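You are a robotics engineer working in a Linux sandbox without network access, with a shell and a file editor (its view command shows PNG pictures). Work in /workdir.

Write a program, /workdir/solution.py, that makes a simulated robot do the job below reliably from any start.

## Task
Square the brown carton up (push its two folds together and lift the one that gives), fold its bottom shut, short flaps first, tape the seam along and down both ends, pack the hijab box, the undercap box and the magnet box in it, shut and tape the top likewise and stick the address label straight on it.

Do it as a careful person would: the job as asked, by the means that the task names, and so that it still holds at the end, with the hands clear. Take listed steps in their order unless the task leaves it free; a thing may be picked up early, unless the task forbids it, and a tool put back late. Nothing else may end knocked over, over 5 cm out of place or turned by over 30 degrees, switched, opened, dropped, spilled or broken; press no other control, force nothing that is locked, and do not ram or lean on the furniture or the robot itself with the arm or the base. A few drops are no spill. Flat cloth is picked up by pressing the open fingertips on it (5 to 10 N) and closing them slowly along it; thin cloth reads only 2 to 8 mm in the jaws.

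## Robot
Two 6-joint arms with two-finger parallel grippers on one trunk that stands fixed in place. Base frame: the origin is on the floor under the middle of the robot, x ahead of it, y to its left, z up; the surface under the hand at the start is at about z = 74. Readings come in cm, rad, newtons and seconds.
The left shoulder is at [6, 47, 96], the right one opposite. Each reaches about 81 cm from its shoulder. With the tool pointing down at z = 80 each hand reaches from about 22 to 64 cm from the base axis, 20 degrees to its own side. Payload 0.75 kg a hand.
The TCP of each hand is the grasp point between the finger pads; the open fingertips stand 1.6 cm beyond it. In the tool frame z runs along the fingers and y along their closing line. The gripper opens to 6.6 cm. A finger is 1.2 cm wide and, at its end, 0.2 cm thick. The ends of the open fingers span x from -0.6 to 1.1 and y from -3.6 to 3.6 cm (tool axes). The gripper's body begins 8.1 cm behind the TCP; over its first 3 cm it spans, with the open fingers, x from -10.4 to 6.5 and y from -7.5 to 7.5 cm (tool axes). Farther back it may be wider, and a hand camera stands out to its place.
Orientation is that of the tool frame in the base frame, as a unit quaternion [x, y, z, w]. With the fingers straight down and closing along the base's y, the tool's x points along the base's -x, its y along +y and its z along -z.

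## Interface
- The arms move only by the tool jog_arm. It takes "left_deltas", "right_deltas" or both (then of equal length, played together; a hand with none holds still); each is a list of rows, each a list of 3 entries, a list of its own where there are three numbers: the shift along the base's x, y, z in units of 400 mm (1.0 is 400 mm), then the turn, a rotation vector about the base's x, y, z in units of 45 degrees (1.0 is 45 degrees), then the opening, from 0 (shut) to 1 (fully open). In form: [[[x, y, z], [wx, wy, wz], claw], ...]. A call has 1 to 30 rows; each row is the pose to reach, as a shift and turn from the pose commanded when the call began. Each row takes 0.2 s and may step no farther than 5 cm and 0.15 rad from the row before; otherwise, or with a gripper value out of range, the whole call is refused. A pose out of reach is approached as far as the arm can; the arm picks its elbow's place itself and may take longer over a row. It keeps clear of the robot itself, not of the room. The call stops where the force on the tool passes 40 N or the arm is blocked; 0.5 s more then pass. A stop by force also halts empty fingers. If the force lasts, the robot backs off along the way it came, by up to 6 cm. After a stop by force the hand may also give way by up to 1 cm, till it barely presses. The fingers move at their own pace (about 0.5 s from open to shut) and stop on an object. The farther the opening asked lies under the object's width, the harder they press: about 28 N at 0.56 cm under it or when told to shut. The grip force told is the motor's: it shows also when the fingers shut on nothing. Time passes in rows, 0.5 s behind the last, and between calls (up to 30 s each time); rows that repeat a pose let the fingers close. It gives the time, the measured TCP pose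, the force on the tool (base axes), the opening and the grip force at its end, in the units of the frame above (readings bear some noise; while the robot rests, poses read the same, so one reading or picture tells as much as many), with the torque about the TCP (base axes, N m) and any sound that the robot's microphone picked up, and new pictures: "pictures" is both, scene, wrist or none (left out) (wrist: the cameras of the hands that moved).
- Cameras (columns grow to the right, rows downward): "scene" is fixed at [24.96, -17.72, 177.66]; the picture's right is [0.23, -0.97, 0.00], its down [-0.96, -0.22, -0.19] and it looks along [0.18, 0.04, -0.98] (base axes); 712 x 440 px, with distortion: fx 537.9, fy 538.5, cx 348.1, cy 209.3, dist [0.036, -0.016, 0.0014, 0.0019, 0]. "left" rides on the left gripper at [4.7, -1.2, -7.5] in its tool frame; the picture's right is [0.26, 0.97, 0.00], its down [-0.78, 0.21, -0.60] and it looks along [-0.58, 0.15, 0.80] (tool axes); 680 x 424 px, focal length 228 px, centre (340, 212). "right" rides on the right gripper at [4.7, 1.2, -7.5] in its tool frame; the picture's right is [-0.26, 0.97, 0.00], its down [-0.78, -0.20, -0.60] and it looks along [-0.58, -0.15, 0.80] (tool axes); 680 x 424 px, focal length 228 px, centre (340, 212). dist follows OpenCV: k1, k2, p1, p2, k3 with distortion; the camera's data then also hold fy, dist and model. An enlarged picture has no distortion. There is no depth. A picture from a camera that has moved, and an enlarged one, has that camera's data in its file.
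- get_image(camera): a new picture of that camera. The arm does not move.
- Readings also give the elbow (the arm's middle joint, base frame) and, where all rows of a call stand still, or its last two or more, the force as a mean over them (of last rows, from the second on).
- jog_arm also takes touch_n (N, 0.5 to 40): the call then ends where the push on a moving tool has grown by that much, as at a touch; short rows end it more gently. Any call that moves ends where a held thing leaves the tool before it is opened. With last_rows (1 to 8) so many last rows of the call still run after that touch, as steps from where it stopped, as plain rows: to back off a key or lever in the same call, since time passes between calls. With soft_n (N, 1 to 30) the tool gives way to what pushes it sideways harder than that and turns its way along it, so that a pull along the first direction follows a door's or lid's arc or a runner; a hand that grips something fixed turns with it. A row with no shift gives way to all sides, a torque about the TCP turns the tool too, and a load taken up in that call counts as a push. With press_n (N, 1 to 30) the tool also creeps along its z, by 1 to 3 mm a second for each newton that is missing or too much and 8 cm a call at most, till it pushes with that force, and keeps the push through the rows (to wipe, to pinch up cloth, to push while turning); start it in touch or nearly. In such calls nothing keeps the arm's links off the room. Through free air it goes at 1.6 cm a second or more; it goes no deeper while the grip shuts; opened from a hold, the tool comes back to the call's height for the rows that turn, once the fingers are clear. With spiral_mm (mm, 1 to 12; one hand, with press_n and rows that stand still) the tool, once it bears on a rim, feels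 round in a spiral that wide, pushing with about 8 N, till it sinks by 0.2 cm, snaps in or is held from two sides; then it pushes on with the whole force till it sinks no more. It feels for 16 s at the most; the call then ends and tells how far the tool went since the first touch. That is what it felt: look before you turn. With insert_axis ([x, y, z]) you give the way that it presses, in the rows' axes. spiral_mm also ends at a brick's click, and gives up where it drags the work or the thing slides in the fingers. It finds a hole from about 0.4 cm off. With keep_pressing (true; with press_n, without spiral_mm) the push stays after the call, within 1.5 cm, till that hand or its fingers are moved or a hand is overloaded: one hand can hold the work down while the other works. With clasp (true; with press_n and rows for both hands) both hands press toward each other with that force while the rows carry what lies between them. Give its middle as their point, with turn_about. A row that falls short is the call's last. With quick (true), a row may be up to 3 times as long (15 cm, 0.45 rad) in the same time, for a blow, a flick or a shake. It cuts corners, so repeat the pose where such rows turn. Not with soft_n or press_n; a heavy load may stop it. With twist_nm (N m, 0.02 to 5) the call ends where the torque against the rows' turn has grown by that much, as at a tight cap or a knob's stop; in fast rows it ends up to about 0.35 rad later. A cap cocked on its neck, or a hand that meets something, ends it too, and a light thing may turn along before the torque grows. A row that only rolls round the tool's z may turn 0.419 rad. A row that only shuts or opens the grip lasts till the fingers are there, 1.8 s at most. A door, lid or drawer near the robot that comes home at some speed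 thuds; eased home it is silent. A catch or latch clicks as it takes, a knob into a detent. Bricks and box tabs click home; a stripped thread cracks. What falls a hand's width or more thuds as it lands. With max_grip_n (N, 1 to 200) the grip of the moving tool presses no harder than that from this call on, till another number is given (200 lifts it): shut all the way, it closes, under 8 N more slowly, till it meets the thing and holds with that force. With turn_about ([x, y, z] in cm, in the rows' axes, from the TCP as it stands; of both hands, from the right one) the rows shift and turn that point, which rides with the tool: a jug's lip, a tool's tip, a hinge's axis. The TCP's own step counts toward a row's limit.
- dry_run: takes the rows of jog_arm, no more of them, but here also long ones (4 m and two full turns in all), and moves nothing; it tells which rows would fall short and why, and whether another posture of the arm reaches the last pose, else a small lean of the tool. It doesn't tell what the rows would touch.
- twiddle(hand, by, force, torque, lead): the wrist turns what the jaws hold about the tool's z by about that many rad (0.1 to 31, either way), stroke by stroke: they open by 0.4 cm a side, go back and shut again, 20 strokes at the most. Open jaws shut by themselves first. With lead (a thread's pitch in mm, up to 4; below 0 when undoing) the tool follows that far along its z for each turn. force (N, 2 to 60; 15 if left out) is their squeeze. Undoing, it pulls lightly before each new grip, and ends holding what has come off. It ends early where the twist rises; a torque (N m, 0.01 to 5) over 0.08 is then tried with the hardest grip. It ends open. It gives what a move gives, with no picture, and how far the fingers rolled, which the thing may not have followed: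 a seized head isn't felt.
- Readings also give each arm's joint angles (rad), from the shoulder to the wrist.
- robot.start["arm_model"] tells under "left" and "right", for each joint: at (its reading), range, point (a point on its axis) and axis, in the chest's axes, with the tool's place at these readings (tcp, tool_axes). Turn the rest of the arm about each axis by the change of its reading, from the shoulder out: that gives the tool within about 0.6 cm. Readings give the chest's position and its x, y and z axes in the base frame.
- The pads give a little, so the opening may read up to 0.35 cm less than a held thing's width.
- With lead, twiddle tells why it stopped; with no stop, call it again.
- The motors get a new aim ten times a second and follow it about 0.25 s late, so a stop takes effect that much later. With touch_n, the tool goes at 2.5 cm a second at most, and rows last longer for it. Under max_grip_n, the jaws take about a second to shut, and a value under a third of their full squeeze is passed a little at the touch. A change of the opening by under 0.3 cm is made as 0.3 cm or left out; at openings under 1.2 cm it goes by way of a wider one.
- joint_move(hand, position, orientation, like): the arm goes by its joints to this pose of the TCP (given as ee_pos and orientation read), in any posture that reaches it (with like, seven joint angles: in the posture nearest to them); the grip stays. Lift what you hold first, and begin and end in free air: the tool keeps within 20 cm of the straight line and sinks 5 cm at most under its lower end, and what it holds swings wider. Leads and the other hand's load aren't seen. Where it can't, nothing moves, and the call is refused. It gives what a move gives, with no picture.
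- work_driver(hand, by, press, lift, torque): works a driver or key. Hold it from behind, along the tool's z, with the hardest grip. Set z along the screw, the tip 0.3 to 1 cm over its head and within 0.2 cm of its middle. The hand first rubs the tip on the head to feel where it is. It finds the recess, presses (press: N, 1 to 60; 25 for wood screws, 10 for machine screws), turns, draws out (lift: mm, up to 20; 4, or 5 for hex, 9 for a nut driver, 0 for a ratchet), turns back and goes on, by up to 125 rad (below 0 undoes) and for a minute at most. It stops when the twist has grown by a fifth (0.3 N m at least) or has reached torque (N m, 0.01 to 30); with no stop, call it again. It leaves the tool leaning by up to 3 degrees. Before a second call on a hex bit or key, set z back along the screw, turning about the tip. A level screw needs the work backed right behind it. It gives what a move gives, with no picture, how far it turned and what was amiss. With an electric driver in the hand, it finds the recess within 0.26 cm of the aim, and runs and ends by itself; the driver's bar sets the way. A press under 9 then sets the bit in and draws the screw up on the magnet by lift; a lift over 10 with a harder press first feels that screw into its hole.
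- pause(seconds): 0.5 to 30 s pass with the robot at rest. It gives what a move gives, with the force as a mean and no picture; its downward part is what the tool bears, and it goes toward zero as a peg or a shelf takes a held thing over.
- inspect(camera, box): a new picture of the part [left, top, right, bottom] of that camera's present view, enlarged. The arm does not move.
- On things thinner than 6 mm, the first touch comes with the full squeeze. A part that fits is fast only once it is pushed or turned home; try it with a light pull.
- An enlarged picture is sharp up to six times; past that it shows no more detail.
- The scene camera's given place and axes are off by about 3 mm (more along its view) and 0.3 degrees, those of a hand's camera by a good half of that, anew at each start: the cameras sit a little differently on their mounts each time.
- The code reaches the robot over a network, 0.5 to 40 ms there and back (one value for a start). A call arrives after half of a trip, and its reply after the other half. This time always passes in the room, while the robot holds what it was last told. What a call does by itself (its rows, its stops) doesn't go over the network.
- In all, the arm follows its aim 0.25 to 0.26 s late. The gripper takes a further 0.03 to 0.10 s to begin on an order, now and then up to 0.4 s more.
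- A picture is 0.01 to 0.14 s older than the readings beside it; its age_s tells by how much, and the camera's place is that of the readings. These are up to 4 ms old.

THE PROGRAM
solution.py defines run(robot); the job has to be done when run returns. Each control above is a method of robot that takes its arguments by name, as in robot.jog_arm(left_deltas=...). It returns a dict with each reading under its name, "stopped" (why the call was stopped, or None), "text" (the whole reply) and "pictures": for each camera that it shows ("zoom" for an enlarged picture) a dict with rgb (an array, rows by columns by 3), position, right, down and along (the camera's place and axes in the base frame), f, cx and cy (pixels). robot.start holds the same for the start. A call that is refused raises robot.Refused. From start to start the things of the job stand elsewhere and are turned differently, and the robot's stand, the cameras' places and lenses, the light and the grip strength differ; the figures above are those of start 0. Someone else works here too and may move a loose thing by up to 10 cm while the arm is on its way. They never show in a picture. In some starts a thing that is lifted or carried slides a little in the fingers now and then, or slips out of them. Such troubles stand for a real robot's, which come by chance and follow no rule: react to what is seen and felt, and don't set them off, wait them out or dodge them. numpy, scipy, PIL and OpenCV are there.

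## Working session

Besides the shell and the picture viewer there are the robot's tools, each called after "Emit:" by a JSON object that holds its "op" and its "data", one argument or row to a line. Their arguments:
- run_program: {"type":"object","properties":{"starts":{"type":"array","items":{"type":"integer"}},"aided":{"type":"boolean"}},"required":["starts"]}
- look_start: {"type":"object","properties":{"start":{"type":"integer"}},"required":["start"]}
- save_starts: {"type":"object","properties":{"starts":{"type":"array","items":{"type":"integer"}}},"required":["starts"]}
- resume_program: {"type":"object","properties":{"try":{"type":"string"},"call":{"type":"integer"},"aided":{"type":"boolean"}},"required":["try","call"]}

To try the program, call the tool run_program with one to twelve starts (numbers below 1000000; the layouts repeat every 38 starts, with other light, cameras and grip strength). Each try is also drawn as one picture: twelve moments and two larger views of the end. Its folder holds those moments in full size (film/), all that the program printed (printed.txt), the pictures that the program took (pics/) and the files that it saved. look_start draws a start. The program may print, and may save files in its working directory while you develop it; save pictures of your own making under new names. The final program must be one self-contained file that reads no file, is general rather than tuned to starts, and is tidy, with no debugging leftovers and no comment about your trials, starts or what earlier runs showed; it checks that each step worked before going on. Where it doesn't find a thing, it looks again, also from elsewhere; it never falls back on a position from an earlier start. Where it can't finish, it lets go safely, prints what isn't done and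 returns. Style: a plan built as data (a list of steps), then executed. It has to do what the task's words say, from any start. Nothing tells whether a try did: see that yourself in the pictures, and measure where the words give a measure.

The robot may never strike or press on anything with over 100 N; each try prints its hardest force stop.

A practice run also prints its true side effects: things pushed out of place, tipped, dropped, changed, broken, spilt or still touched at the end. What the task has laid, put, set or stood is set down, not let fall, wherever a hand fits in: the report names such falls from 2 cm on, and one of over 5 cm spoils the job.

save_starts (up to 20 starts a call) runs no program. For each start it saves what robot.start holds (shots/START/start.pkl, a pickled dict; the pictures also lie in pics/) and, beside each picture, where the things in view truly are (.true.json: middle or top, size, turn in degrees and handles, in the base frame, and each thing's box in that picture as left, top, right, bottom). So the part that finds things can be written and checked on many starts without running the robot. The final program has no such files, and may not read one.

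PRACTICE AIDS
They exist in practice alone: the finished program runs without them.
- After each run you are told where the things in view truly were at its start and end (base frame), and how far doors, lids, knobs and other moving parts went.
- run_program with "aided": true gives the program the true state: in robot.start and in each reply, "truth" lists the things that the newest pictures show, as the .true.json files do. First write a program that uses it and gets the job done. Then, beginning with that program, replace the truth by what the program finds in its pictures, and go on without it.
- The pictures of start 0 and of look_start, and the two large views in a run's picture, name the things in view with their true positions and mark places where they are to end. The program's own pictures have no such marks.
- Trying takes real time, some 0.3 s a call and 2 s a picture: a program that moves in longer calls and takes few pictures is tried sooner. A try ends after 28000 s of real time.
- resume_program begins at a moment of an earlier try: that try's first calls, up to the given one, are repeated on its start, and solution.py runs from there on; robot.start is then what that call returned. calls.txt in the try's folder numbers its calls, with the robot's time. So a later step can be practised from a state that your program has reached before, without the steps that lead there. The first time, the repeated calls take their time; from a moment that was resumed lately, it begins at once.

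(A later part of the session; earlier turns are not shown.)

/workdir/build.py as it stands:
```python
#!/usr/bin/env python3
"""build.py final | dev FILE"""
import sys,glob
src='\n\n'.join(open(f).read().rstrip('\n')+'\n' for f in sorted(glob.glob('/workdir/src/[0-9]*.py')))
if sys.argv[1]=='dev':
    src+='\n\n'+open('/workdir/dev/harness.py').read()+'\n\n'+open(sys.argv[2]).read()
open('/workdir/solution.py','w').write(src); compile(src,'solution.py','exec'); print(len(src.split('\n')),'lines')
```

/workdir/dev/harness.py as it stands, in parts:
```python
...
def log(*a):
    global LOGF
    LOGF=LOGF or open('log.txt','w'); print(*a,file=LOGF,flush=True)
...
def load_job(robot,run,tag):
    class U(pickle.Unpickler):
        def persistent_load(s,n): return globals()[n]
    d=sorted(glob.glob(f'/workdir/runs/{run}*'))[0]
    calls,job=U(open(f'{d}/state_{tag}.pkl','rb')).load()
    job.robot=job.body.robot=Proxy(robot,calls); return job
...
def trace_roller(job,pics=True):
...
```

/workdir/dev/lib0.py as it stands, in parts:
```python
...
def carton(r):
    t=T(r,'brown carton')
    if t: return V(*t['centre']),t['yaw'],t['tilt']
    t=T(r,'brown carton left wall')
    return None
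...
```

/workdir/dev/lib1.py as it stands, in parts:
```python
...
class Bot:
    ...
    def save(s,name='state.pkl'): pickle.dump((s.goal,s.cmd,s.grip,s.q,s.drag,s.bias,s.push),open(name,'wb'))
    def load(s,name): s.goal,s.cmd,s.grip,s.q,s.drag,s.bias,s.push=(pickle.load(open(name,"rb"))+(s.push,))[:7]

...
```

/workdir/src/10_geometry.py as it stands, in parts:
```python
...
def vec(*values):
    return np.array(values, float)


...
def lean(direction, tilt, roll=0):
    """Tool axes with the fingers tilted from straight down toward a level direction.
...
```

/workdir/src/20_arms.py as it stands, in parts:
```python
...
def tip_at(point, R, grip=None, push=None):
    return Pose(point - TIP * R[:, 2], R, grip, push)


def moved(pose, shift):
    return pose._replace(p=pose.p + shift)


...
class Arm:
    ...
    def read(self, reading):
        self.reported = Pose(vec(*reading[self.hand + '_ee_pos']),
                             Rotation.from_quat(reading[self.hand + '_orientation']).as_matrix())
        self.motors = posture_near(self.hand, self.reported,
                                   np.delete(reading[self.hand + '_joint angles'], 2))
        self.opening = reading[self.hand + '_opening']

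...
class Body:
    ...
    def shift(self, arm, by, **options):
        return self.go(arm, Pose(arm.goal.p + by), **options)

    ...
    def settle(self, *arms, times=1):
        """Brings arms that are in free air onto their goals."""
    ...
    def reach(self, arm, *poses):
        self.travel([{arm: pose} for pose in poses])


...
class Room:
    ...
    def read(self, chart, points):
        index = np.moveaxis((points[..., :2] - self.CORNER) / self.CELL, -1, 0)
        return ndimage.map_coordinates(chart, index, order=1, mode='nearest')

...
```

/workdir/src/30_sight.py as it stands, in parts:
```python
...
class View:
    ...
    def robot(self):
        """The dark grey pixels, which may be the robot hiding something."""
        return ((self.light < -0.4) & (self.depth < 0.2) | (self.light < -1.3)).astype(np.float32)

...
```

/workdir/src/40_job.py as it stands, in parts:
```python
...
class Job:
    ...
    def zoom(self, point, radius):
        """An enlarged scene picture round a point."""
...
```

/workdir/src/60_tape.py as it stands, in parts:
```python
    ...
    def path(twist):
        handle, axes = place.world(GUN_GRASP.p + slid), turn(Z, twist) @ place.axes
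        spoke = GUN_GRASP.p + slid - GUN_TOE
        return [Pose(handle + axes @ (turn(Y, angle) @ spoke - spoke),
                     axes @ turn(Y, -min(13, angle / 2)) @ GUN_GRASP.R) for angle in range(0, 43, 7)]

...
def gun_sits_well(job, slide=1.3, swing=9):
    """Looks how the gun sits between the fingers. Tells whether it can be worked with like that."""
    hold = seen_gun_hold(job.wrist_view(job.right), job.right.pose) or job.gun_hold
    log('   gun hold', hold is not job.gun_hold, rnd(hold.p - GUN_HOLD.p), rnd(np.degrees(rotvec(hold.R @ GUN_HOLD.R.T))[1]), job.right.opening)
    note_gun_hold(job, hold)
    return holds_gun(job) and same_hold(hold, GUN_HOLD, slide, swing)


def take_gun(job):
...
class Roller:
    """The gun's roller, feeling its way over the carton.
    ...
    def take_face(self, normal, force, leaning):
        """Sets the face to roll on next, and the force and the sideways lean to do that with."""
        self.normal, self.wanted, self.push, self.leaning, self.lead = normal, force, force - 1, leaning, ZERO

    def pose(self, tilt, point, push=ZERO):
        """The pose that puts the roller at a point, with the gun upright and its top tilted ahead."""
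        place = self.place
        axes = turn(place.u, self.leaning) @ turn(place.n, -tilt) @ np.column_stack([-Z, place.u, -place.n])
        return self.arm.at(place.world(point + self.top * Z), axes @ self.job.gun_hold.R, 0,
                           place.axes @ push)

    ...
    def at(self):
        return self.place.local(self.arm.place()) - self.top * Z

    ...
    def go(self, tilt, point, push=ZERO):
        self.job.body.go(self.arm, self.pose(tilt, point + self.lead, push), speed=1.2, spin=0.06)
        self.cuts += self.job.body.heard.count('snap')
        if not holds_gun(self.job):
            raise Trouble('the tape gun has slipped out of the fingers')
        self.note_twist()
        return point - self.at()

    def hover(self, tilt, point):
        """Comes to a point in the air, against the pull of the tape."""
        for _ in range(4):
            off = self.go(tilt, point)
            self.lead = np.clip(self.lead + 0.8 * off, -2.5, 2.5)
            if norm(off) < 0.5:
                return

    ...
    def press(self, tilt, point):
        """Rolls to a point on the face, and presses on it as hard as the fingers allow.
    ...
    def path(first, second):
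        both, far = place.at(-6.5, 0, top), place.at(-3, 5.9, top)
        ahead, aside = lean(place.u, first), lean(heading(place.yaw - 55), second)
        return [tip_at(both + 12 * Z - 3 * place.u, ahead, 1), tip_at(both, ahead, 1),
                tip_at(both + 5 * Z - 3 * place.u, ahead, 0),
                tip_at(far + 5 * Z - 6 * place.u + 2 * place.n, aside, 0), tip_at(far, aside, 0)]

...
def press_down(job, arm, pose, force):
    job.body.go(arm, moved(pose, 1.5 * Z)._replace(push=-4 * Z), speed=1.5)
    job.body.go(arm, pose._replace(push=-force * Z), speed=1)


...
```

View /workdir/v/a.png

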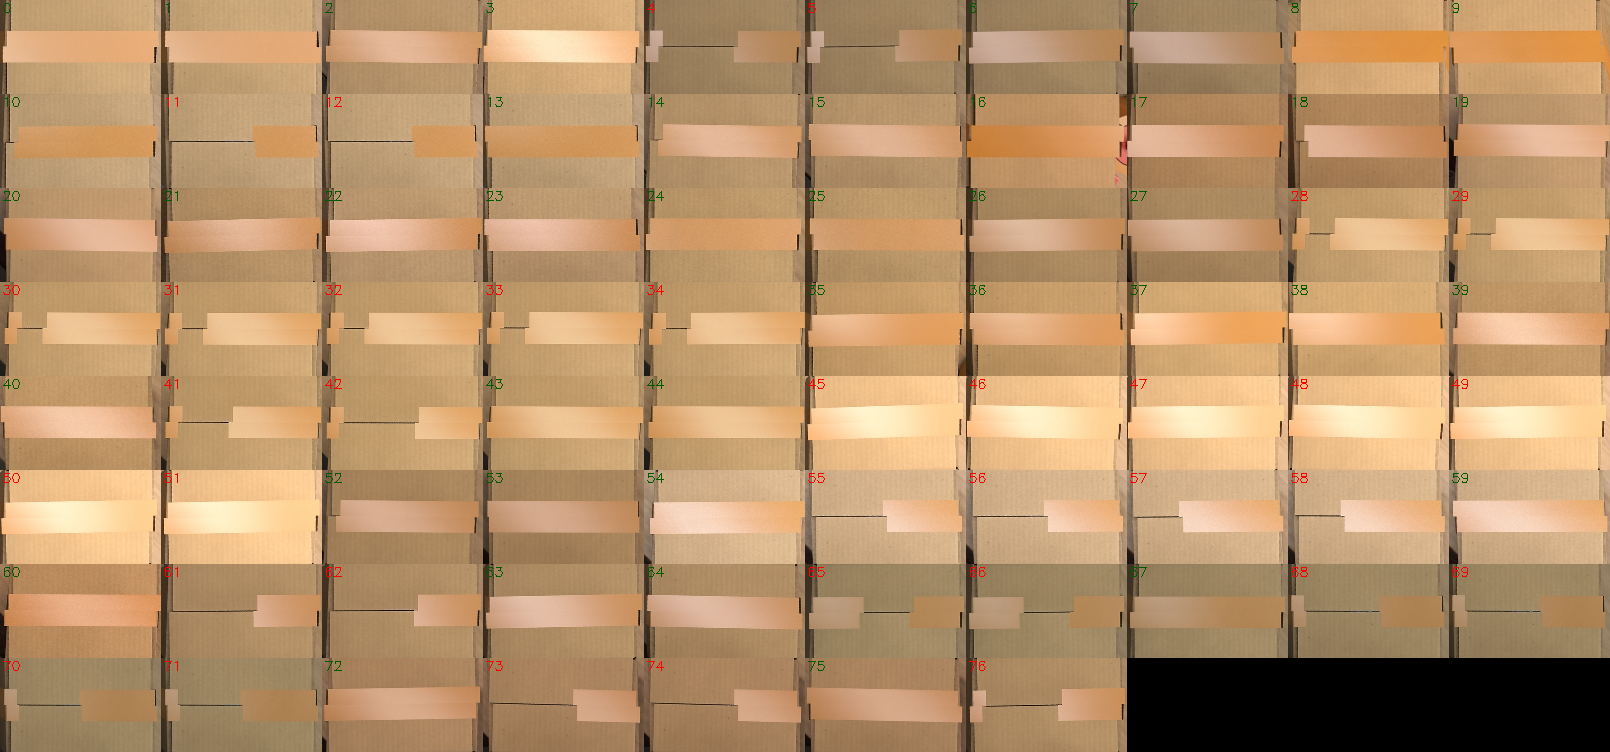

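```bash
cd /workdir/dev; python - <<'E'
import pickle
d=pickle.load(open('tapes.pkl','rb'))
for i in (10,14,18,52): print(i,d[i]['run'],d[i]['rim'])
E
cd ..; ./gl 174_start27 296 400 | tail -16 | cut -c1-100;  ./gl 153_start17 200 400 | tail -14 | cut -c1-100; ./gl 153_start31 200 400 | tail -14 | cut -c1-100
```

```text
10 151_start9 17.65
14 153_start11 17.65
18 153_start17 10.45
52 174_start27 17.65
343 [8.3 0.6 2.6] 0 0 at [9 0.3 2.4] F [0.1 1.2 0.4]   
344 [8.3 0.6 2.6] 0 0 at [8.5 0.4 2.5] F [0.2 2.6 -1.4]   
345 [8.3 0.6 1.2] 3 6.5 at [8.9 0.4 2] F [0.2 -1.1 9.8]   rip
346 [5.5 0.3 1.2] 3 6.9 at [6.2 -0.3 1.3] F [0.5 0.1 7.1]   rip
347 [2.8 0.1 1.2] 3 7.8 at [3.1 -0.7 1.2] F [0.5 0.2 6.3]   rip
352 [0 0 1.2] 3 8.9 at [0.3 -0.7 1.2] F [0.5 -0.1 8.3]   rip
353 [-3 -0.1 1.2] 3 8.2 at [-3.1 -0.5 1.2] F [0.6 -0.7 7.4]   rip
354 [-6.1 -0.2 1.2] 3 8.2 at [-6.1 -0.6 1.2] F [0.7 -0.4 6.5]   rip
355 [-9.1 -0.3 1.2] 3 9.1 at [-9.3 -0.8 1.1] F [0.5 0.5 5.5]   
356 [-9.1 -0.3 1.2] 3 10.6 at [-9.3 -0.7 1.2] F [0.4 0.1 8]   
357 [-10.1 0 2.8] 10 0 at [-8.4 -0.3 2.6] F [0.1 0.4 2.5]   
358 [-13.3 0 2] 50 0 at [-11.9 0.3 3.3] F [-0.7 1.2 1.8]   
359 [-13.4 0 -2.1] 56 0 at [-12.1 0.2 -0.6] F [-0.3 0.5 2]   
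360 [-13.4 0 -2.1] 56 0 at [-13.2 0.1 -1.8] F [-0.7 1 1.9]   
361 [-12.5 0 -2.1] 56 3.8 at [-11.7 0.5 -2.3] F [-4.5 0.5 2.6] pry -2  snap rip
362 [-15 0 -2.1] 56 0 at [-13.8 -0.3 -2] F [-1 0.8 2.1] pry -2  
347 [2.8 0.1 1.2] 3 7.5 at [2.8 -0.7 1.2] F [0.8 -1.2 7.5]   rip
352 [0 0 1.2] 3 7.4 at [-0.2 -0.9 1.2] F [0.7 -1 6.8]   rip
353 [-3 -0.1 1.2] 3 8.1 at [-3 -0.4 1.2] F [0.7 -0.4 8]   rip
354 [-6.1 -0.2 1.2] 3 7.5 at [-6.3 -0.5 1.2] F [0.7 -0.6 7.5]   rip
355 [-9.1 -0.3 1.2] 3 7.4 at [-9.3 -0.6 1.1] F [0.6 0.1 6.1]   rip
356 [-10.1 0 2.8] 10 0 at [-8.3 -0.4 2.7] F [0.2 -0.9 4.1]   
357 [-13.3 0 2] 50 0 at [-11.7 0.3 3.5] F [-0.3 0.9 1.9]   
358 [-13.4 0 -2.1] 56 0 at [-12.1 0.5 -0.6] F [-0.4 1.2 1.5]   
359 [-13.4 0 -2.1] 56 0 at [-13.2 0.1 -1.7] F [-0.7 1.1 1.9]   
360 [-13.4 0 -2.1] 56 0 at [-13.3 0.1 -2] F [-0.4 1.2 1.7]   
361 [-12.5 0 -2.1] 56 3.8 at [-11.9 0.2 -2.6] F [-4.7 0 2.9] pry -3  rip
362 [-12.5 0 -3.3] 54 3.4 at [-12.4 0.2 -3.5] F [-5.4 -0.1 3.7] pry -7  rip
363 [-12.5 0 -4.2] 46 3.4 at [-12.4 0.1 -3.8] F [-7.2 -1.1 5.8] pry -7  snap
364 [-15 0 -4.2] 46 0 at [-13.2 -0.4 -4.4] F [0.1 0.5 2.2] pry -7  
301 [0 0 1.2] 3 9.6 at [0.1 -1.1 1.2] F [0.8 0.4 6.2]   rip
302 [-3 -0.1 1.2] 3 10.9 at [-2.7 -0.6 1.2] F [0.9 0.5 7.4]   rip
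303 [-6.1 -0.2 1.2] 3 11.1 at [-5.9 -0.6 1.2] F [0.8 0.3 7.6]   rip
304 [-9.1 -0.3 1.2] 3 11.2 at [-9.1 -0.6 1.2] F [0.7 0.9 7.2]   rip
305 [-10.1 0 2.8] 10 0 at [-8.4 -0.2 2.7] F [0.4 0.5 1.2]   
306 [-13.3 0 2] 50 0 at [-11.9 0.5 3.4] F [-0.6 0.7 2.3]   
307 [-13.4 0 -2.1] 56 0 at [-12.5 0.3 -0.7] F [-1.4 0.9 2.1]   rip
308 [-13.4 0 -2.1] 56 0 at [-12.7 0.2 -1.5] F [-0.2 0.6 2.3]   
309 [-13.4 0 -2.1] 56 0 at [-13.3 0 -2] F [-0.5 0.9 2.1]   
310 [-12.5 0 -2.1] 56 3.8 at [-12.2 0.4 -2.5] F [-6.2 0.3 3.4] pry -2  rip
311 [-12.5 0 -3.3] 54 3.4 at [-12.4 0.3 -3.5] F [-6.6 0.3 4.1] pry -5  
312 [-12.5 0 -4.2] 46 3.4 at [-12.3 0.3 -4] F [-7.5 0.5 5.4] pry -6  rip
313 [-12.5 0 -4.8] 39 3.4 at [-11.8 0.2 -4.2] F [-8.1 -1 8.7] pry -6  snap
314 [-15 0 -4.8] 39 0 at [-13.2 -0.7 -5.7] F [-0.6 0.7 3] pry -6  
```

```bash
cd /workdir; cat > dev/wz.py <<'E'
import sys,glob,os
from PIL import Image
import numpy as np
# wrist pictures of the end-wall checks: wz.py run ...   (left, right pairs, cropped)
rows=[]
for run in sys.argv[1:]:
    run,_,which=run.partition(':')
    pics=sorted(glob.glob(f'/workdir/runs/{run}/pics/*.png'),key=lambda p:int(os.path.basename(p).split('_')[0]))
    num=lambda p:int(os.path.basename(p).split('_')[0])
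    pairs=[(a,b) for a,b in zip(pics,pics[1:]) if a.endswith('left.png') and b.endswith('right.png') and num(a)>0 and num(b)==num(a)+1]
    if which: pairs=[pairs[int(i)] for i in which.split(',')]
    for a,b in pairs:
        rows.append(np.hstack([np.array(Image.open(p).convert('RGB'))[10:250,150:530] for p in (a,b)])); print(run,num(a))
while len(rows)%2: rows.append(rows[0]*0)
Image.fromarray(np.vstack([np.hstack(rows[i:i+2]) for i in range(0,len(rows),2)])).save('/workdir/v/a.png')
E
python dev/wz.py 174_start27 174_start29 153_start17
```

```text
174_start27 411
174_start27 707
174_start29 419
174_start29 707
153_start17 419
153_start17 736
```

View /workdir/v/a.png

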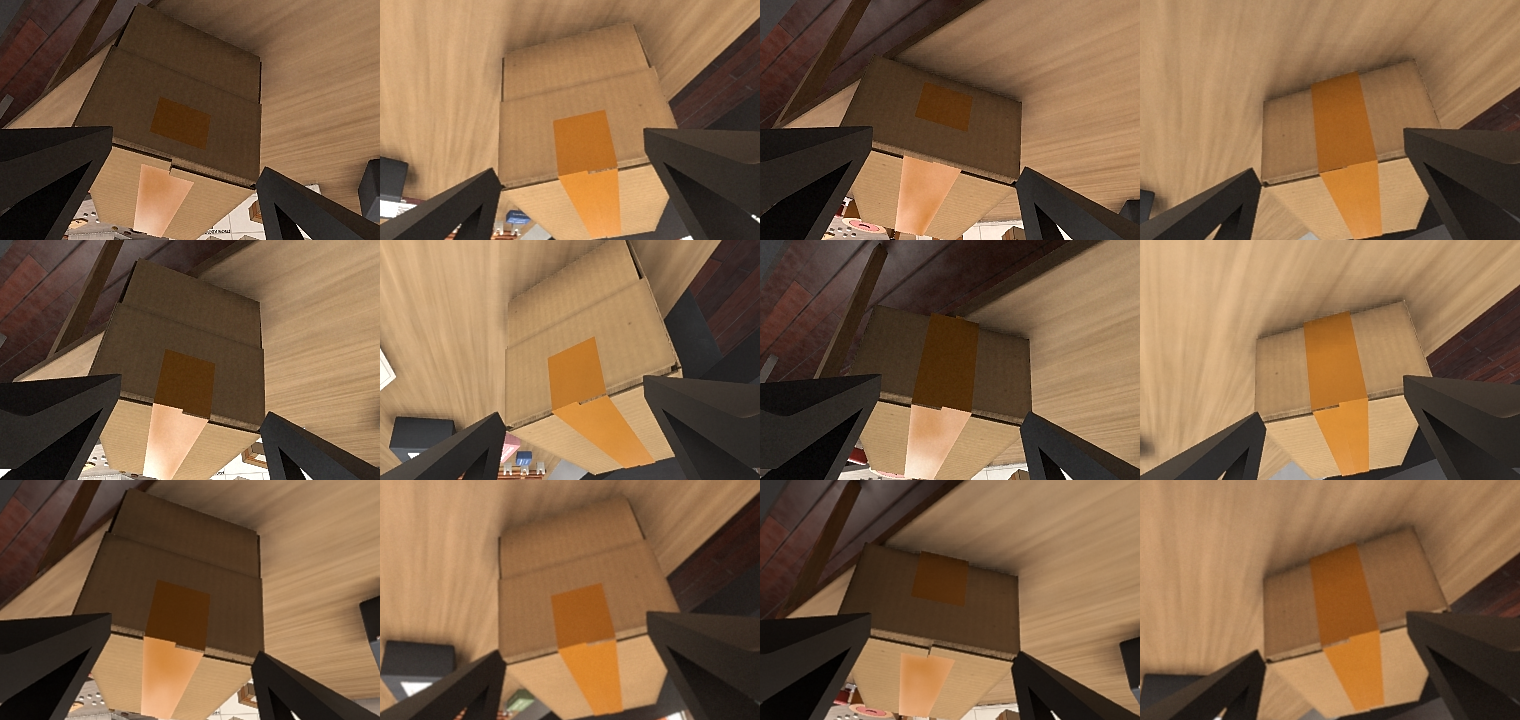

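```bash
cd /workdir; cat > dev/wz2.py <<'E'
import sys,glob,os,re,cv2
from PIL import Image
import numpy as np
side=sys.argv[1]; rows=[]
for d in sorted(sum((glob.glob(f'/workdir/runs/{r}') for r in sys.argv[2:]),[])):
    pics=sorted([p for p in glob.glob(d+'/pics/*.png') if not os.path.basename(p).startswith('000')],key=lambda p:int(os.path.basename(p).split('_')[0]))
    L=[l.split() for l in open(d+'/calls.txt')]; calls=[int(l[0]) for l in L if l[3] in('inspect','get_image')][-len(pics):]
    num=lambda p:int(os.path.basename(p).split('_')[0])
    gos=[l for l in open(d+'/log.txt') if l.startswith('   go ')]
    for i,(a,b) in enumerate(zip(pics,pics[1:])):
        if a.endswith('left.png') and b.endswith('right.png') and num(b)==num(a)+1:
            g=[l for l in gos if calls[i]-60<int(l.split()[1])<calls[i]]
            k=max([n for n,l in enumerate(g) if re.search(r'\] 10 0',l)] or [0])
            s=' '.join((re.search(r'\] (-?\d+) ([\d.]+)',l)[1]+('p' if float(re.search(r'\] (-?\d+) ([\d.]+)',l)[2]) else '')+''.join(w[0].upper() for w in re.findall('rip|snap',l))) for l in g[k-1:])
            im=np.array(Image.open(a if side=='l' else b).convert('RGB'))[20:240,190:450].astype(float); im=(255*(im/255)**0.7).astype(np.uint8)
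            cv2.putText(im,str(len(rows)),(2,14),0,0.5,(255,255,0),1); print(len(rows),os.path.basename(d),calls[i],s); rows.append(cv2.resize(im,None,fx=.7,fy=.7,interpolation=cv2.INTER_AREA))
while len(rows)%9: rows.append(rows[0]*0)
Image.fromarray(np.vstack([np.hstack(rows[i:i+9]) for i in range(0,len(rows),9)])).save('/workdir/v/a.png')
E
python dev/wz2.py l '15[1-9]_*' '16[3]_*' '17*'
```

```text
0 151_start10 373 3p 10R 50 56 56R 56 56pR 56pR 54p 46p 39pS 39
1 151_start10 637 3pR 10 50 56 56R 56 56 56pR 56p 54p 46pR 39pS 39
2 151_start11 297 3pR 10 50 56R 56 56 56pR 56pR 54pR 46pS 46
3 151_start13 347 3p 10R 50 56 56 56 56pR 54pR 46p 39pS 39
4 151_start13 602 3p 10R 50 56 56 56 56pR 54p 46pR 39pS 39
5 151_start14 394 3pR 10 50 56 56 56 56pR 54pR 46p 39pS 39
6 151_start14 651 3pR 10 50 56 56 56 56pR 54p 46pR 39pS 39
7 151_start6 379 3pR 10 50 56R 56 56 56pR 54p 46p 39pS 39
8 151_start6 649 3p 10 50 56R 56 56 56pR 54p 46pR 39pS 39
9 151_start9 322 3p 10 50 56 56 56 56pSR 56
10 151_start9 700 3pR 10 50 56 56 56 56pR 56p 54pR 46pS 46
11 153_start11 310 3pR 10 50 56 56 56 56pSR 56
12 153_start11 583 3pR 10 50 56 56 56 56pR 56pR 54p 46pR 39pS 39
13 153_start12 377 3pR 10 50 56 56 56 56pR 54pR 46pS 46
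14 153_start17 383 3pR 10 50 56 56 56 56pR 54pR 46pS 46
15 153_start17 699 3p 10 50 56 56 56p 54p 46pS 46
16 153_start31 333 3pR 10 50 56R 56 56 56pR 54p 46pR 39pS 39
17 153_start31 629 3p 10R 50 56 56 56 56pR 54p 46pR 39pS 39
18 153_start5 355 3p 10 50 56 56 56 56pR 54p 46pRS 46
19 159_start18 321 3pR 10 50 56R 56 56 56pR 54p 46pR 39pS 39
20 159_start18 606 3p 10 50 56R 56 56 56pR 54p 46pR 39pS 39
21 159_start19 309 3p 10R 50 56 56 56 56pR 54p 46pS 46
22 159_start19 577 3pR 10 50 56 56 56pR 54p 46pRS 46
23 159_start20 339 3p 10 50 56R 56 56 56pR 54p 46pR 39pS 39
24 159_start20 674 3p 10 50 56R 56 56 56pR 54p 46pR 39pS 39
25 163_start21 352 3p 10 50 56R 56 56 56pR 54p 46pR 46p 39pS 39
26 163_start21 625 3p 10 50 56R 56 56 56pR 54p 46pR 39pS 39
27 163_start22 318 3pR 10 50 56R 56 56 56pR 54pR 46pR 39pS 39
28 163_start22 579 3pR 10 50 56R 56 56pR 54p 46p 39pRS 39
29 163_start23 399 3pR 10 50 56R 56 56 56pR 56pR 54pR 46pS 46
30 163_start23 704 3p 10 50 56R 56 56 56pR 54p 46pS 46
31 172_start16 373 3p 10 50 56 56 56 56pR 54p 46pSRS 46
32 173_start16 375 3p 10 50 56 56 56 56pR 54p 46pS 46
33 174_start27 381 3p 10 50 56 56 56pSR 56
34 174_start27 676 3pS 10 50 56 56 56pR 54pSR 54
35 174_start28 371 3p 10 50 56R 56 56 56pR 54p 46pS 46
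36 174_start28 925 3p 10 50 56R 56 56 56pR 54p 46p 39pS 39
37 174_start29 384 3pR 10 50 56R 56 56pR 54p 46p 39pRS 39
38 174_start29 671 3pR 10 50 56 56 56pR 54p 46p 39pRS 39
39 174_start3 432 3pR 10 50 56R 56 56 56pR 54p 54p 46p 39pRS 39
40 174_start3 777 3p 10 50 56R 56 56 56pR 54p 46p 39pRS 39
41 174_start7 540 3pR 10 50 56 56R 56 56 56pR 56pR 54p 46pR 39pSRS 39
42 174_start8 475 3pR 10 50 56R 56 56 56pR 54p 46pR 39pS 39
43 174_start8 848 3p 10 50 56R 56 56pR 54p 46pR 39pS 39
```

View /workdir/v/a.png

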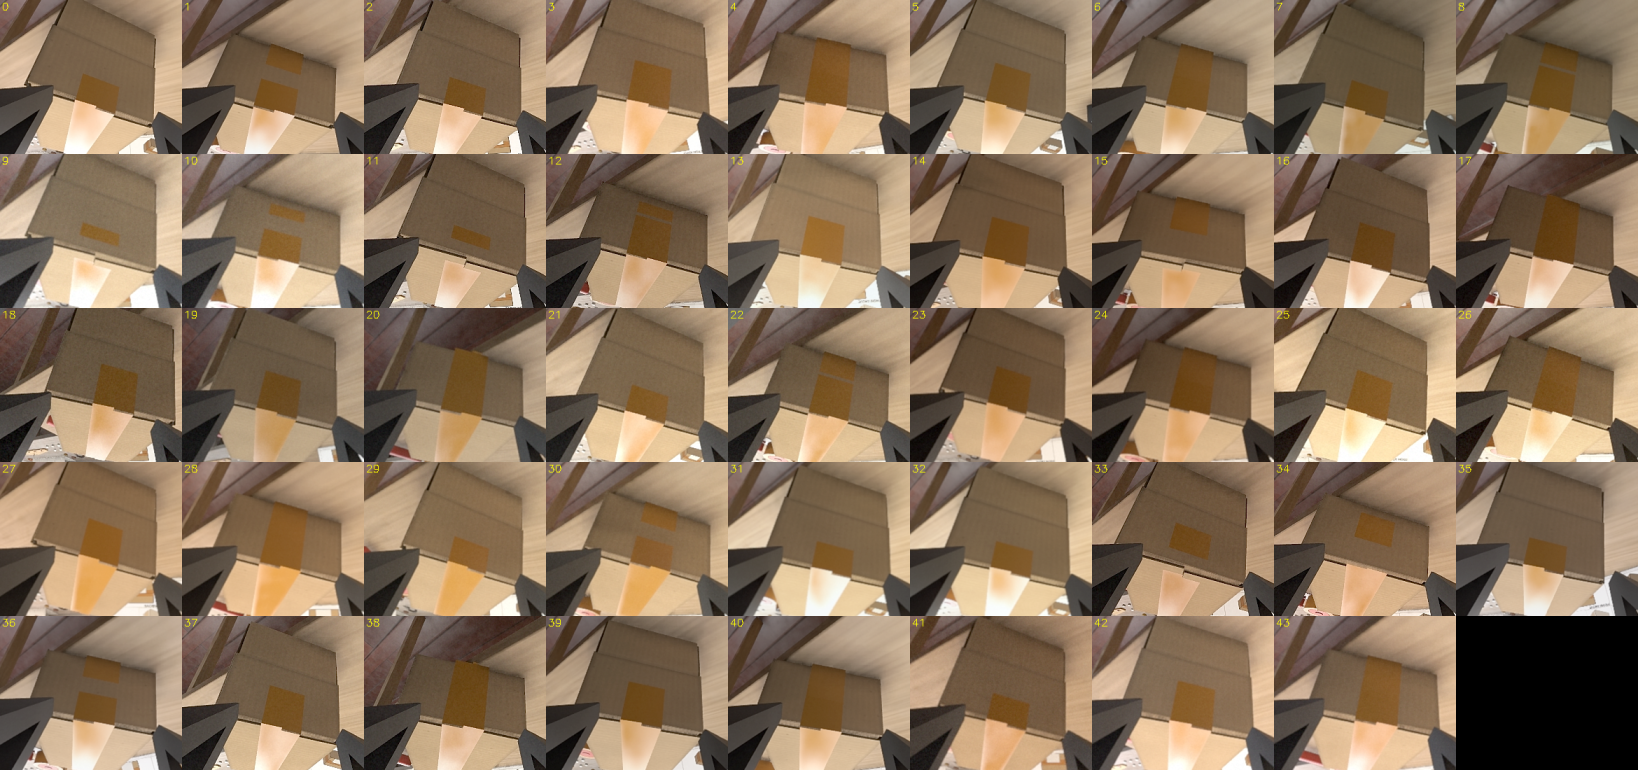

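```bash
cd /workdir; cat > dev/r14.py <<'E'
def run(robot):
    run_,idx,*more=open('/workdir/dev/which.txt').read().split(); idx=int(idx)
    job=load_job(robot,run_,f's{idx}'); trace_roller(job,True)
    job.gun_home=None; take_gun(job); body,right=job.body,job.right
    r=Roller(job); r.take_face(Z,7.5,12)
    body.reach(right,*(r.pose(t,vec(a,0,u)) for t,a,u in ((0,9,6),(3,-9,1.2),(56,-12.5,1.2))))
    gun_sits_well(job)
    def look():
        job.body.shift(right,14*Z); job.body.go(right,r.pose(0,vec(22,-12,14))); job.zoom(job.carton.at(up=job.rim),14); log('LOOK',job.robot.calls)
    exec(open('/workdir/dev/exp.py').read(),globals(),dict(job=job,r=r,look=look,body=body,right=right))
E
cat > dev/exp.py <<'E'
r.hover(0,vec(9,-4.2,3.5))
for a in (9,6,3): r.press(3,vec(a,-4.2,1.7))
r.leaning=4; r.press(3,vec(3,-4.2,1.3))
r.leaning=-4; r.press(3,vec(3,-4.2,1.3))
for a in (0,-3): r.press(3,vec(a,-4.2,1.3))
look()
gun_sits_well(job)
r.take_face(Z,7.5,12)
r.hover(0,vec(9,4.6,3.5))
for a in (9,6): r.press(3,vec(a,4.6,1.7))
r.go(3,vec(6,4.6,3.5)); r.go(3,vec(2.5,4.6,3.5))
for a in (2.5,0): r.press(3,vec(a,4.6,1.7))
for a in (-0.5,-3,-5.5): r.press(3,vec(a,3.0,1.7))
look()
E
python build.py dev dev/r14.py; echo 174_start29 7 > dev/which.txt; ./lg 174_start29 100 | grep "^>> 7"
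```

```text
3129 lines
>> 7 see that the tape gun is back call 385 t=745
```

Emit:
{"op": "resume_program", "data": {
  "try": "174_start29",
  "call": 385,
  "aided": true
}}

```text
start 29: the program crashed; ended at 799 s after 58 calls; force stops 0; side effects: swap gun is still touched; picture: runs/177_start29/film.png
truly, at the start (base frame, cm): hijab box middle [46.6, 16.0, 75.9], turned -173.0 degrees; brown carton inside top [40.9, -7.4, 81.8], turned -99.0 degrees; undercap box middle [59.7, 31.6, 75.7], turned 159.0 degrees; magnet box middle [43.2, 28.8, 75.3], turned 136.0 degrees; address label middle [65.0, 16.7, 81.5], turned -92.0 degrees; brown carton left bottom flap middle [37.5, -3.3, 74.8], turned to 0.0 degrees (shut 90.0, open 0.0); brown carton front bottom flap middle [36.6, -6.7, 74.2], turned to 0.0 degrees (shut 90.0, open 0.0); brown carton back bottom flap middle [34.1, -21.5, 75.1], turned to 0.0 degrees (shut 90.0, open 0.0); brown carton left wall middle [45.9, -4.7, 74.8], turned to 2.0 degrees (shut 90.0, open 0.0); brown carton back wall middle [42.9, -22.9, 75.1], turned to 178.0 degrees (shut 90.0, open 0.0); rung bracket middle [37.5, 40.5, 76.1], turned -94.0 degrees; brown carton left top flap middle [54.3, -6.0, 74.8], turned to 0.0 degrees (shut 90.0, open 0.0); brown carton front top flap middle [54.1, -9.6, 74.2], turned to 0.0 degrees (shut 90.0, open 0.0); rung bracket middle [43.3, 40.5, 76.1], turned -90.0 degrees; brown carton back top flap middle [51.7, -24.4, 75.1], turned to 0.0 degrees (shut 90.0, open 0.0); rung bracket middle [49.1, 40.5, 76.1], turned -86.0 degrees
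truly, at the end (base frame, cm): brown carton middle [29.7, -25.0, 85.7], turned -43.0 degrees; hijab box middle [51.5, 22.4, 75.9], turned -106.0 degrees; undercap box middle [59.7, 31.6, 75.7], turned 159.0 degrees; magnet box middle [44.4, 32.7, 75.3], turned 89.0 degrees; address label middle [65.0, 16.7, 81.5], turned -92.0 degrees; red tape gun middle [39.6, -24.6, 105.0], turned -119.0 degrees; brown carton back bottom flap middle [36.3, -18.9, 94.5], turned to 90.3 degrees (shut 90.0, open 0.0); brown carton right bottom flap middle [39.3, -26.0, 92.4], turned to 96.2 degrees (shut 90.0, open 0.0); brown carton back wall middle [40.0, -14.9, 91.1], turned to 92.6 degrees (shut 90.0, open 0.0); brown carton front bottom flap middle [30.9, -23.7, 91.7], turned to 90.4 degrees (shut 90.0, open 0.0); brown carton left bottom flap middle [28.3, -16.2, 92.5], turned to 93.7 degrees (shut 90.0, open 0.0); brown carton right wall middle [43.0, -27.6, 88.4], turned to 87.4 degrees (shut 90.0, open 0.0); brown carton left wall middle [26.7, -12.3, 88.4], turned to 87.4 degrees (shut 90.0, open 0.0); brown carton back top flap middle [42.1, -12.7, 82.8], turned to 0.3 degrees (shut 90.0, open 0.0); brown carton left top flap middle [28.7, -10.1, 80.5], turned to -0.0 degrees (shut 90.0, open 0.0); rung bracket middle [37.5, 40.5, 76.1], turned -94.0 degrees
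truly, parts that move: brown carton left bottom flap turns from 90 (shut) to 0 (open) degrees: 0 at the start, 0 to 156.5 on the way, 93.7 at the end; brown carton front bottom flap turns from 90 (shut) to 0 (open) degrees: 0 at the start, -1.5 to 90.4 on the way, 90.4 at the end; brown carton back bottom flap turns from 90 (shut) to 0 (open) degrees: 0 at the start, -1.5 to 90.7 on the way, 90.3 at the end; brown carton left wall turns from 90 (shut) to 0 (open) degrees: 2 at the start, 2 to 135 on the way, 87.4 at the end; brown carton back wall turns from 90 (shut) to 0 (open) degrees: 178 at the start, 45 to 178 on the way, 92.6 at the end; brown carton left top flap turns from 90 (shut) to 0 (open) degrees: 0 at the start, 0 to 0 on the way, -0 at the end; brown carton front top flap turns from 90 (shut) to 0 (open) degrees: 0 at the start, -3.8 to 4.7 on the way, 4.3 at the end; brown carton back top flap turns from 90 (shut) to 0 (open) degrees: 0 at the start, -0.5 to 5.8 on the way, 0.3 at the end
Traceback (most recent call last):
  File "solution.py", line 3128, in run
    exec(open('/workdir/dev/exp.py').read(),globals(),dict(job=job,r=r,look=look,body=body,right=right))
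    ~~~~^^^^^^^^^^^^^^^^^^^^^^^^^^^^^^^^^^^^^^^^^^^^^^^^^^^^^^^^^^^^^^^^^^^^^^^^^^^^^^^^^^^^^^^^^^^^^^^^
  File "<string>", line 4, in <module>
  File "solution.py", line 2180, in press
    raise Trouble('the tape gun does not bear on the carton')
<run_path>.Trouble: the tape gun does not bear on the carton
```

```bash
cd /workdir; python - <<'E'
s=open('dev/r14.py').read()
s=s.replace("    body.reach(right,*(r.pose","""    hp=tip_at(job.carton.at(-9.8,1.5,r.top),lean(job.carton.u,55),0); body.reach(job.left,moved(hp,8*Z),hp); body.go(job.left,moved(hp,3*Z)); body.settle(job.left); press_down(job,job.left,hp,12)
    body.reach(right,*(r.pose""")
open('dev/r14.py','w').write(s)
E
cat > dev/exp.py <<'E'
r.hover(0,vec(9.5,-3.6,3.5))
for a in (9.5,7,5): r.press(3,vec(a,-3.6,1.7))
r.leaning=4; r.press(3,vec(5,-3.6,1.3))
r.leaning=-3; r.press(3,vec(5,-3.6,1.3))
for a in (2.5,0): r.press(3,vec(a,-3.6,1.3))
look()
gun_sits_well(job)
r.take_face(Z,7.5,12)
r.hover(0,vec(9.5,5.2,3.5))
for a in (9.5,7.5): r.press(3,vec(a,5.2,1.7))
r.go(3,vec(7.5,5.2,3.5)); r.go(3,vec(4.5,5.2,3.5))
for a in (4.5,2.5): r.press(3,vec(a,5.2,1.7))
for a in (2,0,-1.5): r.press(3,vec(a,3.6,1.7))
look()
E
python build.py dev dev/r14.py
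```

```text
3130 lines
```

Emit:
{"op": "resume_program", "data": {
  "try": "174_start29",
  "call": 385,
  "aided": true
}}

```text
start 29: the program crashed; ended at 794 s after 33 calls; force stops 0; side effects: swap carton left bottom is still touched; swap carton back bottom is still touched; swap gun is still touched; picture: runs/178_start29/film.png
truly, at the start (base frame, cm): hijab box middle [46.6, 16.0, 75.9], turned -173.0 degrees; brown carton inside top [40.9, -7.4, 81.8], turned -99.0 degrees; undercap box middle [59.7, 31.6, 75.7], turned 159.0 degrees; magnet box middle [43.2, 28.8, 75.3], turned 136.0 degrees; address label middle [65.0, 16.7, 81.5], turned -92.0 degrees; brown carton left bottom flap middle [37.5, -3.3, 74.8], turned to 0.0 degrees (shut 90.0, open 0.0); brown carton front bottom flap middle [36.6, -6.7, 74.2], turned to 0.0 degrees (shut 90.0, open 0.0); brown carton back bottom flap middle [34.1, -21.5, 75.1], turned to 0.0 degrees (shut 90.0, open 0.0); brown carton left wall middle [45.9, -4.7, 74.8], turned to 2.0 degrees (shut 90.0, open 0.0); brown carton back wall middle [42.9, -22.9, 75.1], turned to 178.0 degrees (shut 90.0, open 0.0); rung bracket middle [37.5, 40.5, 76.1], turned -94.0 degrees; brown carton left top flap middle [54.3, -6.0, 74.8], turned to 0.0 degrees (shut 90.0, open 0.0); brown carton front top flap middle [54.1, -9.6, 74.2], turned to 0.0 degrees (shut 90.0, open 0.0); rung bracket middle [43.3, 40.5, 76.1], turned -90.0 degrees; brown carton back top flap middle [51.7, -24.4, 75.1], turned to 0.0 degrees (shut 90.0, open 0.0); rung bracket middle [49.1, 40.5, 76.1], turned -86.0 degrees
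truly, at the end (base frame, cm): brown carton middle [32.7, -21.8, 86.7], turned -45.0 degrees; hijab box middle [51.5, 22.4, 75.9], turned -106.0 degrees; brown carton inside top [38.1, -16.4, 91.2], turned -45.0 degrees; undercap box middle [59.7, 31.6, 75.7], turned 159.0 degrees; magnet box middle [44.4, 32.7, 75.3], turned 89.0 degrees; address label middle [65.0, 16.7, 81.5], turned -92.0 degrees; brown carton left bottom flap middle [32.7, -11.3, 89.7], turned to 115.2 degrees (shut 90.0, open 0.0); brown carton left wall middle [30.4, -8.7, 86.6], turned to 87.4 degrees (shut 90.0, open 0.0); red tape gun middle [42.8, -31.6, 104.8], turned -27.0 degrees; brown carton front bottom flap middle [35.3, -19.1, 91.7], turned to 90.3 degrees (shut 90.0, open 0.0); brown carton back bottom flap middle [41.2, -14.1, 91.8], turned to 90.5 degrees (shut 90.0, open 0.0); brown carton left top flap middle [30.5, -8.8, 78.1], turned to -0.0 degrees (shut 90.0, open 0.0); brown carton back wall middle [44.0, -11.4, 86.8], turned to 92.6 degrees (shut 90.0, open 0.0); brown carton right bottom flap middle [43.7, -21.7, 91.1], turned to 96.6 degrees (shut 90.0, open 0.0); brown carton back top flap middle [44.1, -11.5, 77.9], turned to 0.6 degrees (shut 90.0, open 0.0); brown carton front top flap middle [33.0, -21.7, 77.8], turned to 2.7 degrees (shut 90.0, open 0.0)
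truly, parts that move: brown carton left bottom flap turns from 90 (shut) to 0 (open) degrees: 0 at the start, 0 to 115.2 on the way, 115.2 at the end; brown carton front bottom flap turns from 90 (shut) to 0 (open) degrees: 0 at the start, 0 to 90.4 on the way, 90.3 at the end; brown carton back bottom flap turns from 90 (shut) to 0 (open) degrees: 0 at the start, 0 to 90.5 on the way, 90.5 at the end; brown carton left wall turns from 90 (shut) to 0 (open) degrees: 2 at the start, 2 to 87.4 on the way, 87.4 at the end; brown carton back wall turns from 90 (shut) to 0 (open) degrees: 178 at the start, 92.6 to 178 on the way, 92.6 at the end; brown carton left top flap turns from 90 (shut) to 0 (open) degrees: 0 at the start, 0 to 0 on the way, -0 at the end; brown carton front top flap turns from 90 (shut) to 0 (open) degrees: 0 at the start, -0.1 to 2.7 on the way, 2.7 at the end; brown carton back top flap turns from 90 (shut) to 0 (open) degrees: 0 at the start, 0 to 3.5 on the way, 0.6 at the end
Traceback (most recent call last):
  File "solution.py", line 3129, in run
    exec(open('/workdir/dev/exp.py').read(),globals(),dict(job=job,r=r,look=look,body=body,right=right))
    ~~~~^^^^^^^^^^^^^^^^^^^^^^^^^^^^^^^^^^^^^^^^^^^^^^^^^^^^^^^^^^^^^^^^^^^^^^^^^^^^^^^^^^^^^^^^^^^^^^^^
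  File "<string>", line 2, in <module>
  File "solution.py", line 2182, in press
    raise Trouble('the tape gun is caught on the carton')
<run_path>.Trouble: the tape gun is caught on the carton
```

```bash
cd /workdir; ./gt 178_start29 1 12;  ./gt 177_start29 1 22; ./lg 178_start29 150 | grep -v "   go" | tail -6
```

```text
408 [9.5 -3.6 3.5] 0 0 at [9.4 -3.4 3.7] F [0.4 1.7 0.8] TRUE ([10 -3.3 2.6] 1 12) 
410 [9.5 -3.6 1.7] 3 6.5 at [10 -4.3 2.5] F [-0.4 -0.1 4.4] TRUE ([10.5 -4.5 1.4] 6 11) 
412 [9.5 -3.6 1.7] 3 11.2 at [11.8 -6.4 0.5] F [0.9 -0.5 5.1] TRUE ([12.3 -5.9 0.2] 10 9) 
414 [9.5 -3.6 1.7] 3 11.2 at [11.7 -7.2 -1.1] F [2.5 -1.1 8.7] TRUE ([12.5 -6.3 -2] 11 7) 
416 [9.5 -3.6 1.7] 3 8 at [10.6 -6.6 -0.4] F [3.1 -1.7 8.2] pry -1 TRUE ([12.6 -6.3 -1.9] 14 7) 
418 [9.5 -3.6 1.7] 3 5.2 at [9.9 -5.7 0.2] F [2.9 -0.9 5.5] pry -2 TRUE ([12.8 -6.1 -2] 14 5) 

403 [9 -4.2 3.5] 0 0 at [8.9 -4.2 3.6] F [0.2 0.7 1.2] TRUE ([9.4 -4.2 2.4] 1 11) 
405 [9 -4.2 1.7] 3 6.5 at [9.3 -4.7 2.6] F [-0.2 1.3 3.3] TRUE ([9.9 -4.7 1.4] 6 11) 
407 [9 -4.2 1.7] 3 6.5 at [9.4 -4.4 3.2] F [0.1 -0.2 6.8] TRUE ([10.1 -4.9 1.4] 6 11) 
409 [9 -4.2 1.7] 3 9.3 at [9.5 -5.1 2.5] F [-0.3 -1 7.5] TRUE ([10 -4.8 1.3] 7 10) 
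411 [9 -4.2 1.7] 3 11.2 at [9.4 -5.6 1.9] F [-0.2 -1.2 8.5] TRUE ([9.8 -4.7 1.4] 7 9) 
413 [9 -4.2 1.7] 3 10.9 at [9.4 -5.8 1.7] F [-0.2 -0.7 5.8] TRUE ([9.8 -4.9 1.3] 8 8) 
415 [6 -4.2 1.7] 3 11.2 at [7.4 -5.9 1.5] F [1.2 0.5 6] TRUE ([8.2 -5.1 1.2] 11 6) 
417 [6 -4.2 1.7] 3 11.2 at [6.7 -5.7 1.7] F [1.4 -0.8 8.5] TRUE ([7.6 -5.4 1.2] 11 5) 
419 [6 -4.2 1.7] 3 10.1 at [6.4 -5.7 1.7] F [1.3 -0.9 7.3] TRUE ([7.3 -5.4 1.2] 11 5) 
421 [6 -4.2 1.7] 3 10.4 at [6 -5.7 1.7] F [1.1 -1.2 7.8] TRUE ([6.8 -5.4 1.2] 10 5) 
423 [6 -4.2 1.7] 3 10.1 at [6 -5.7 1.7] F [1.2 -1.1 7.5] TRUE ([7 -5.5 1.2] 11 5) 
425 [3 -4.2 1.7] 3 10.1 at [2.4 -5.5 1.7] F [0.8 -1.2 7.9] TRUE ([3.4 -6.3 1.2] 10 5) 
427 [3 -4.2 1.7] 3 9.8 at [2.1 -5.4 1.7] F [0.4 -0.2 6.7] TRUE ([3 -6.6 1.2] 8 5) 
429 [3 -4.2 1.7] 3 10.7 at [2.2 -5.2 1.7] F [-0.1 -0.9 7.4] TRUE ([3 -6.9 1.2] 7 3) 
431 [3 -4.2 1.7] 3 10.7 at [2.3 -5.1 1.7] F [-0.3 -0.7 7.6] TRUE ([3.1 -6.8 1.1] 6 3) 
433 [3 -4.2 1.3] 3 10.7 at [2.5 -4.9 1.4] F [-0.3 0.5 7.1] pry -1 TRUE ([3.1 -6.3 1.2] 5 -4) 
435 [3 -4.2 1.3] 3 11.2 at [3.7 -6 -0.2] F [-0.1 1.3 -1.8] TRUE ([4.8 -7.9 1.2] 8 -25) 
437 [3 -4.2 1.3] 3 11.2 at [3.8 -6 -0.4] F [0.4 0.7 0.5] TRUE ([4.7 -7.9 1.1] 8 -29) 
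439 [3 -4.2 1.3] 3 11.2 at [3.5 -6.2 -0.3] F [0.7 -0.2 1.8] TRUE ([4.8 -7.8 0.7] 9 -31) 
441 [3 -4.2 1.3] 3 11.2 at [3.2 -6.1 -0.3] F [0.7 0.3 1.3] TRUE ([4.6 -8.1 0.7] 9 -34) 
443 [3 -4.2 1.3] 3 11.2 at [3 -6 -0.3] F [0.7 0.7 0] TRUE ([4.3 -8.3 0.6] 9 -36) 
/workdir/runs/178_start29
   grip 9.9 2.3
   grip 33 2.18
   gun hold True [0.1 0 0.1] 0.5 2.18
   gun hold True [-0.3 0 0.2] 0.7 2.18
```

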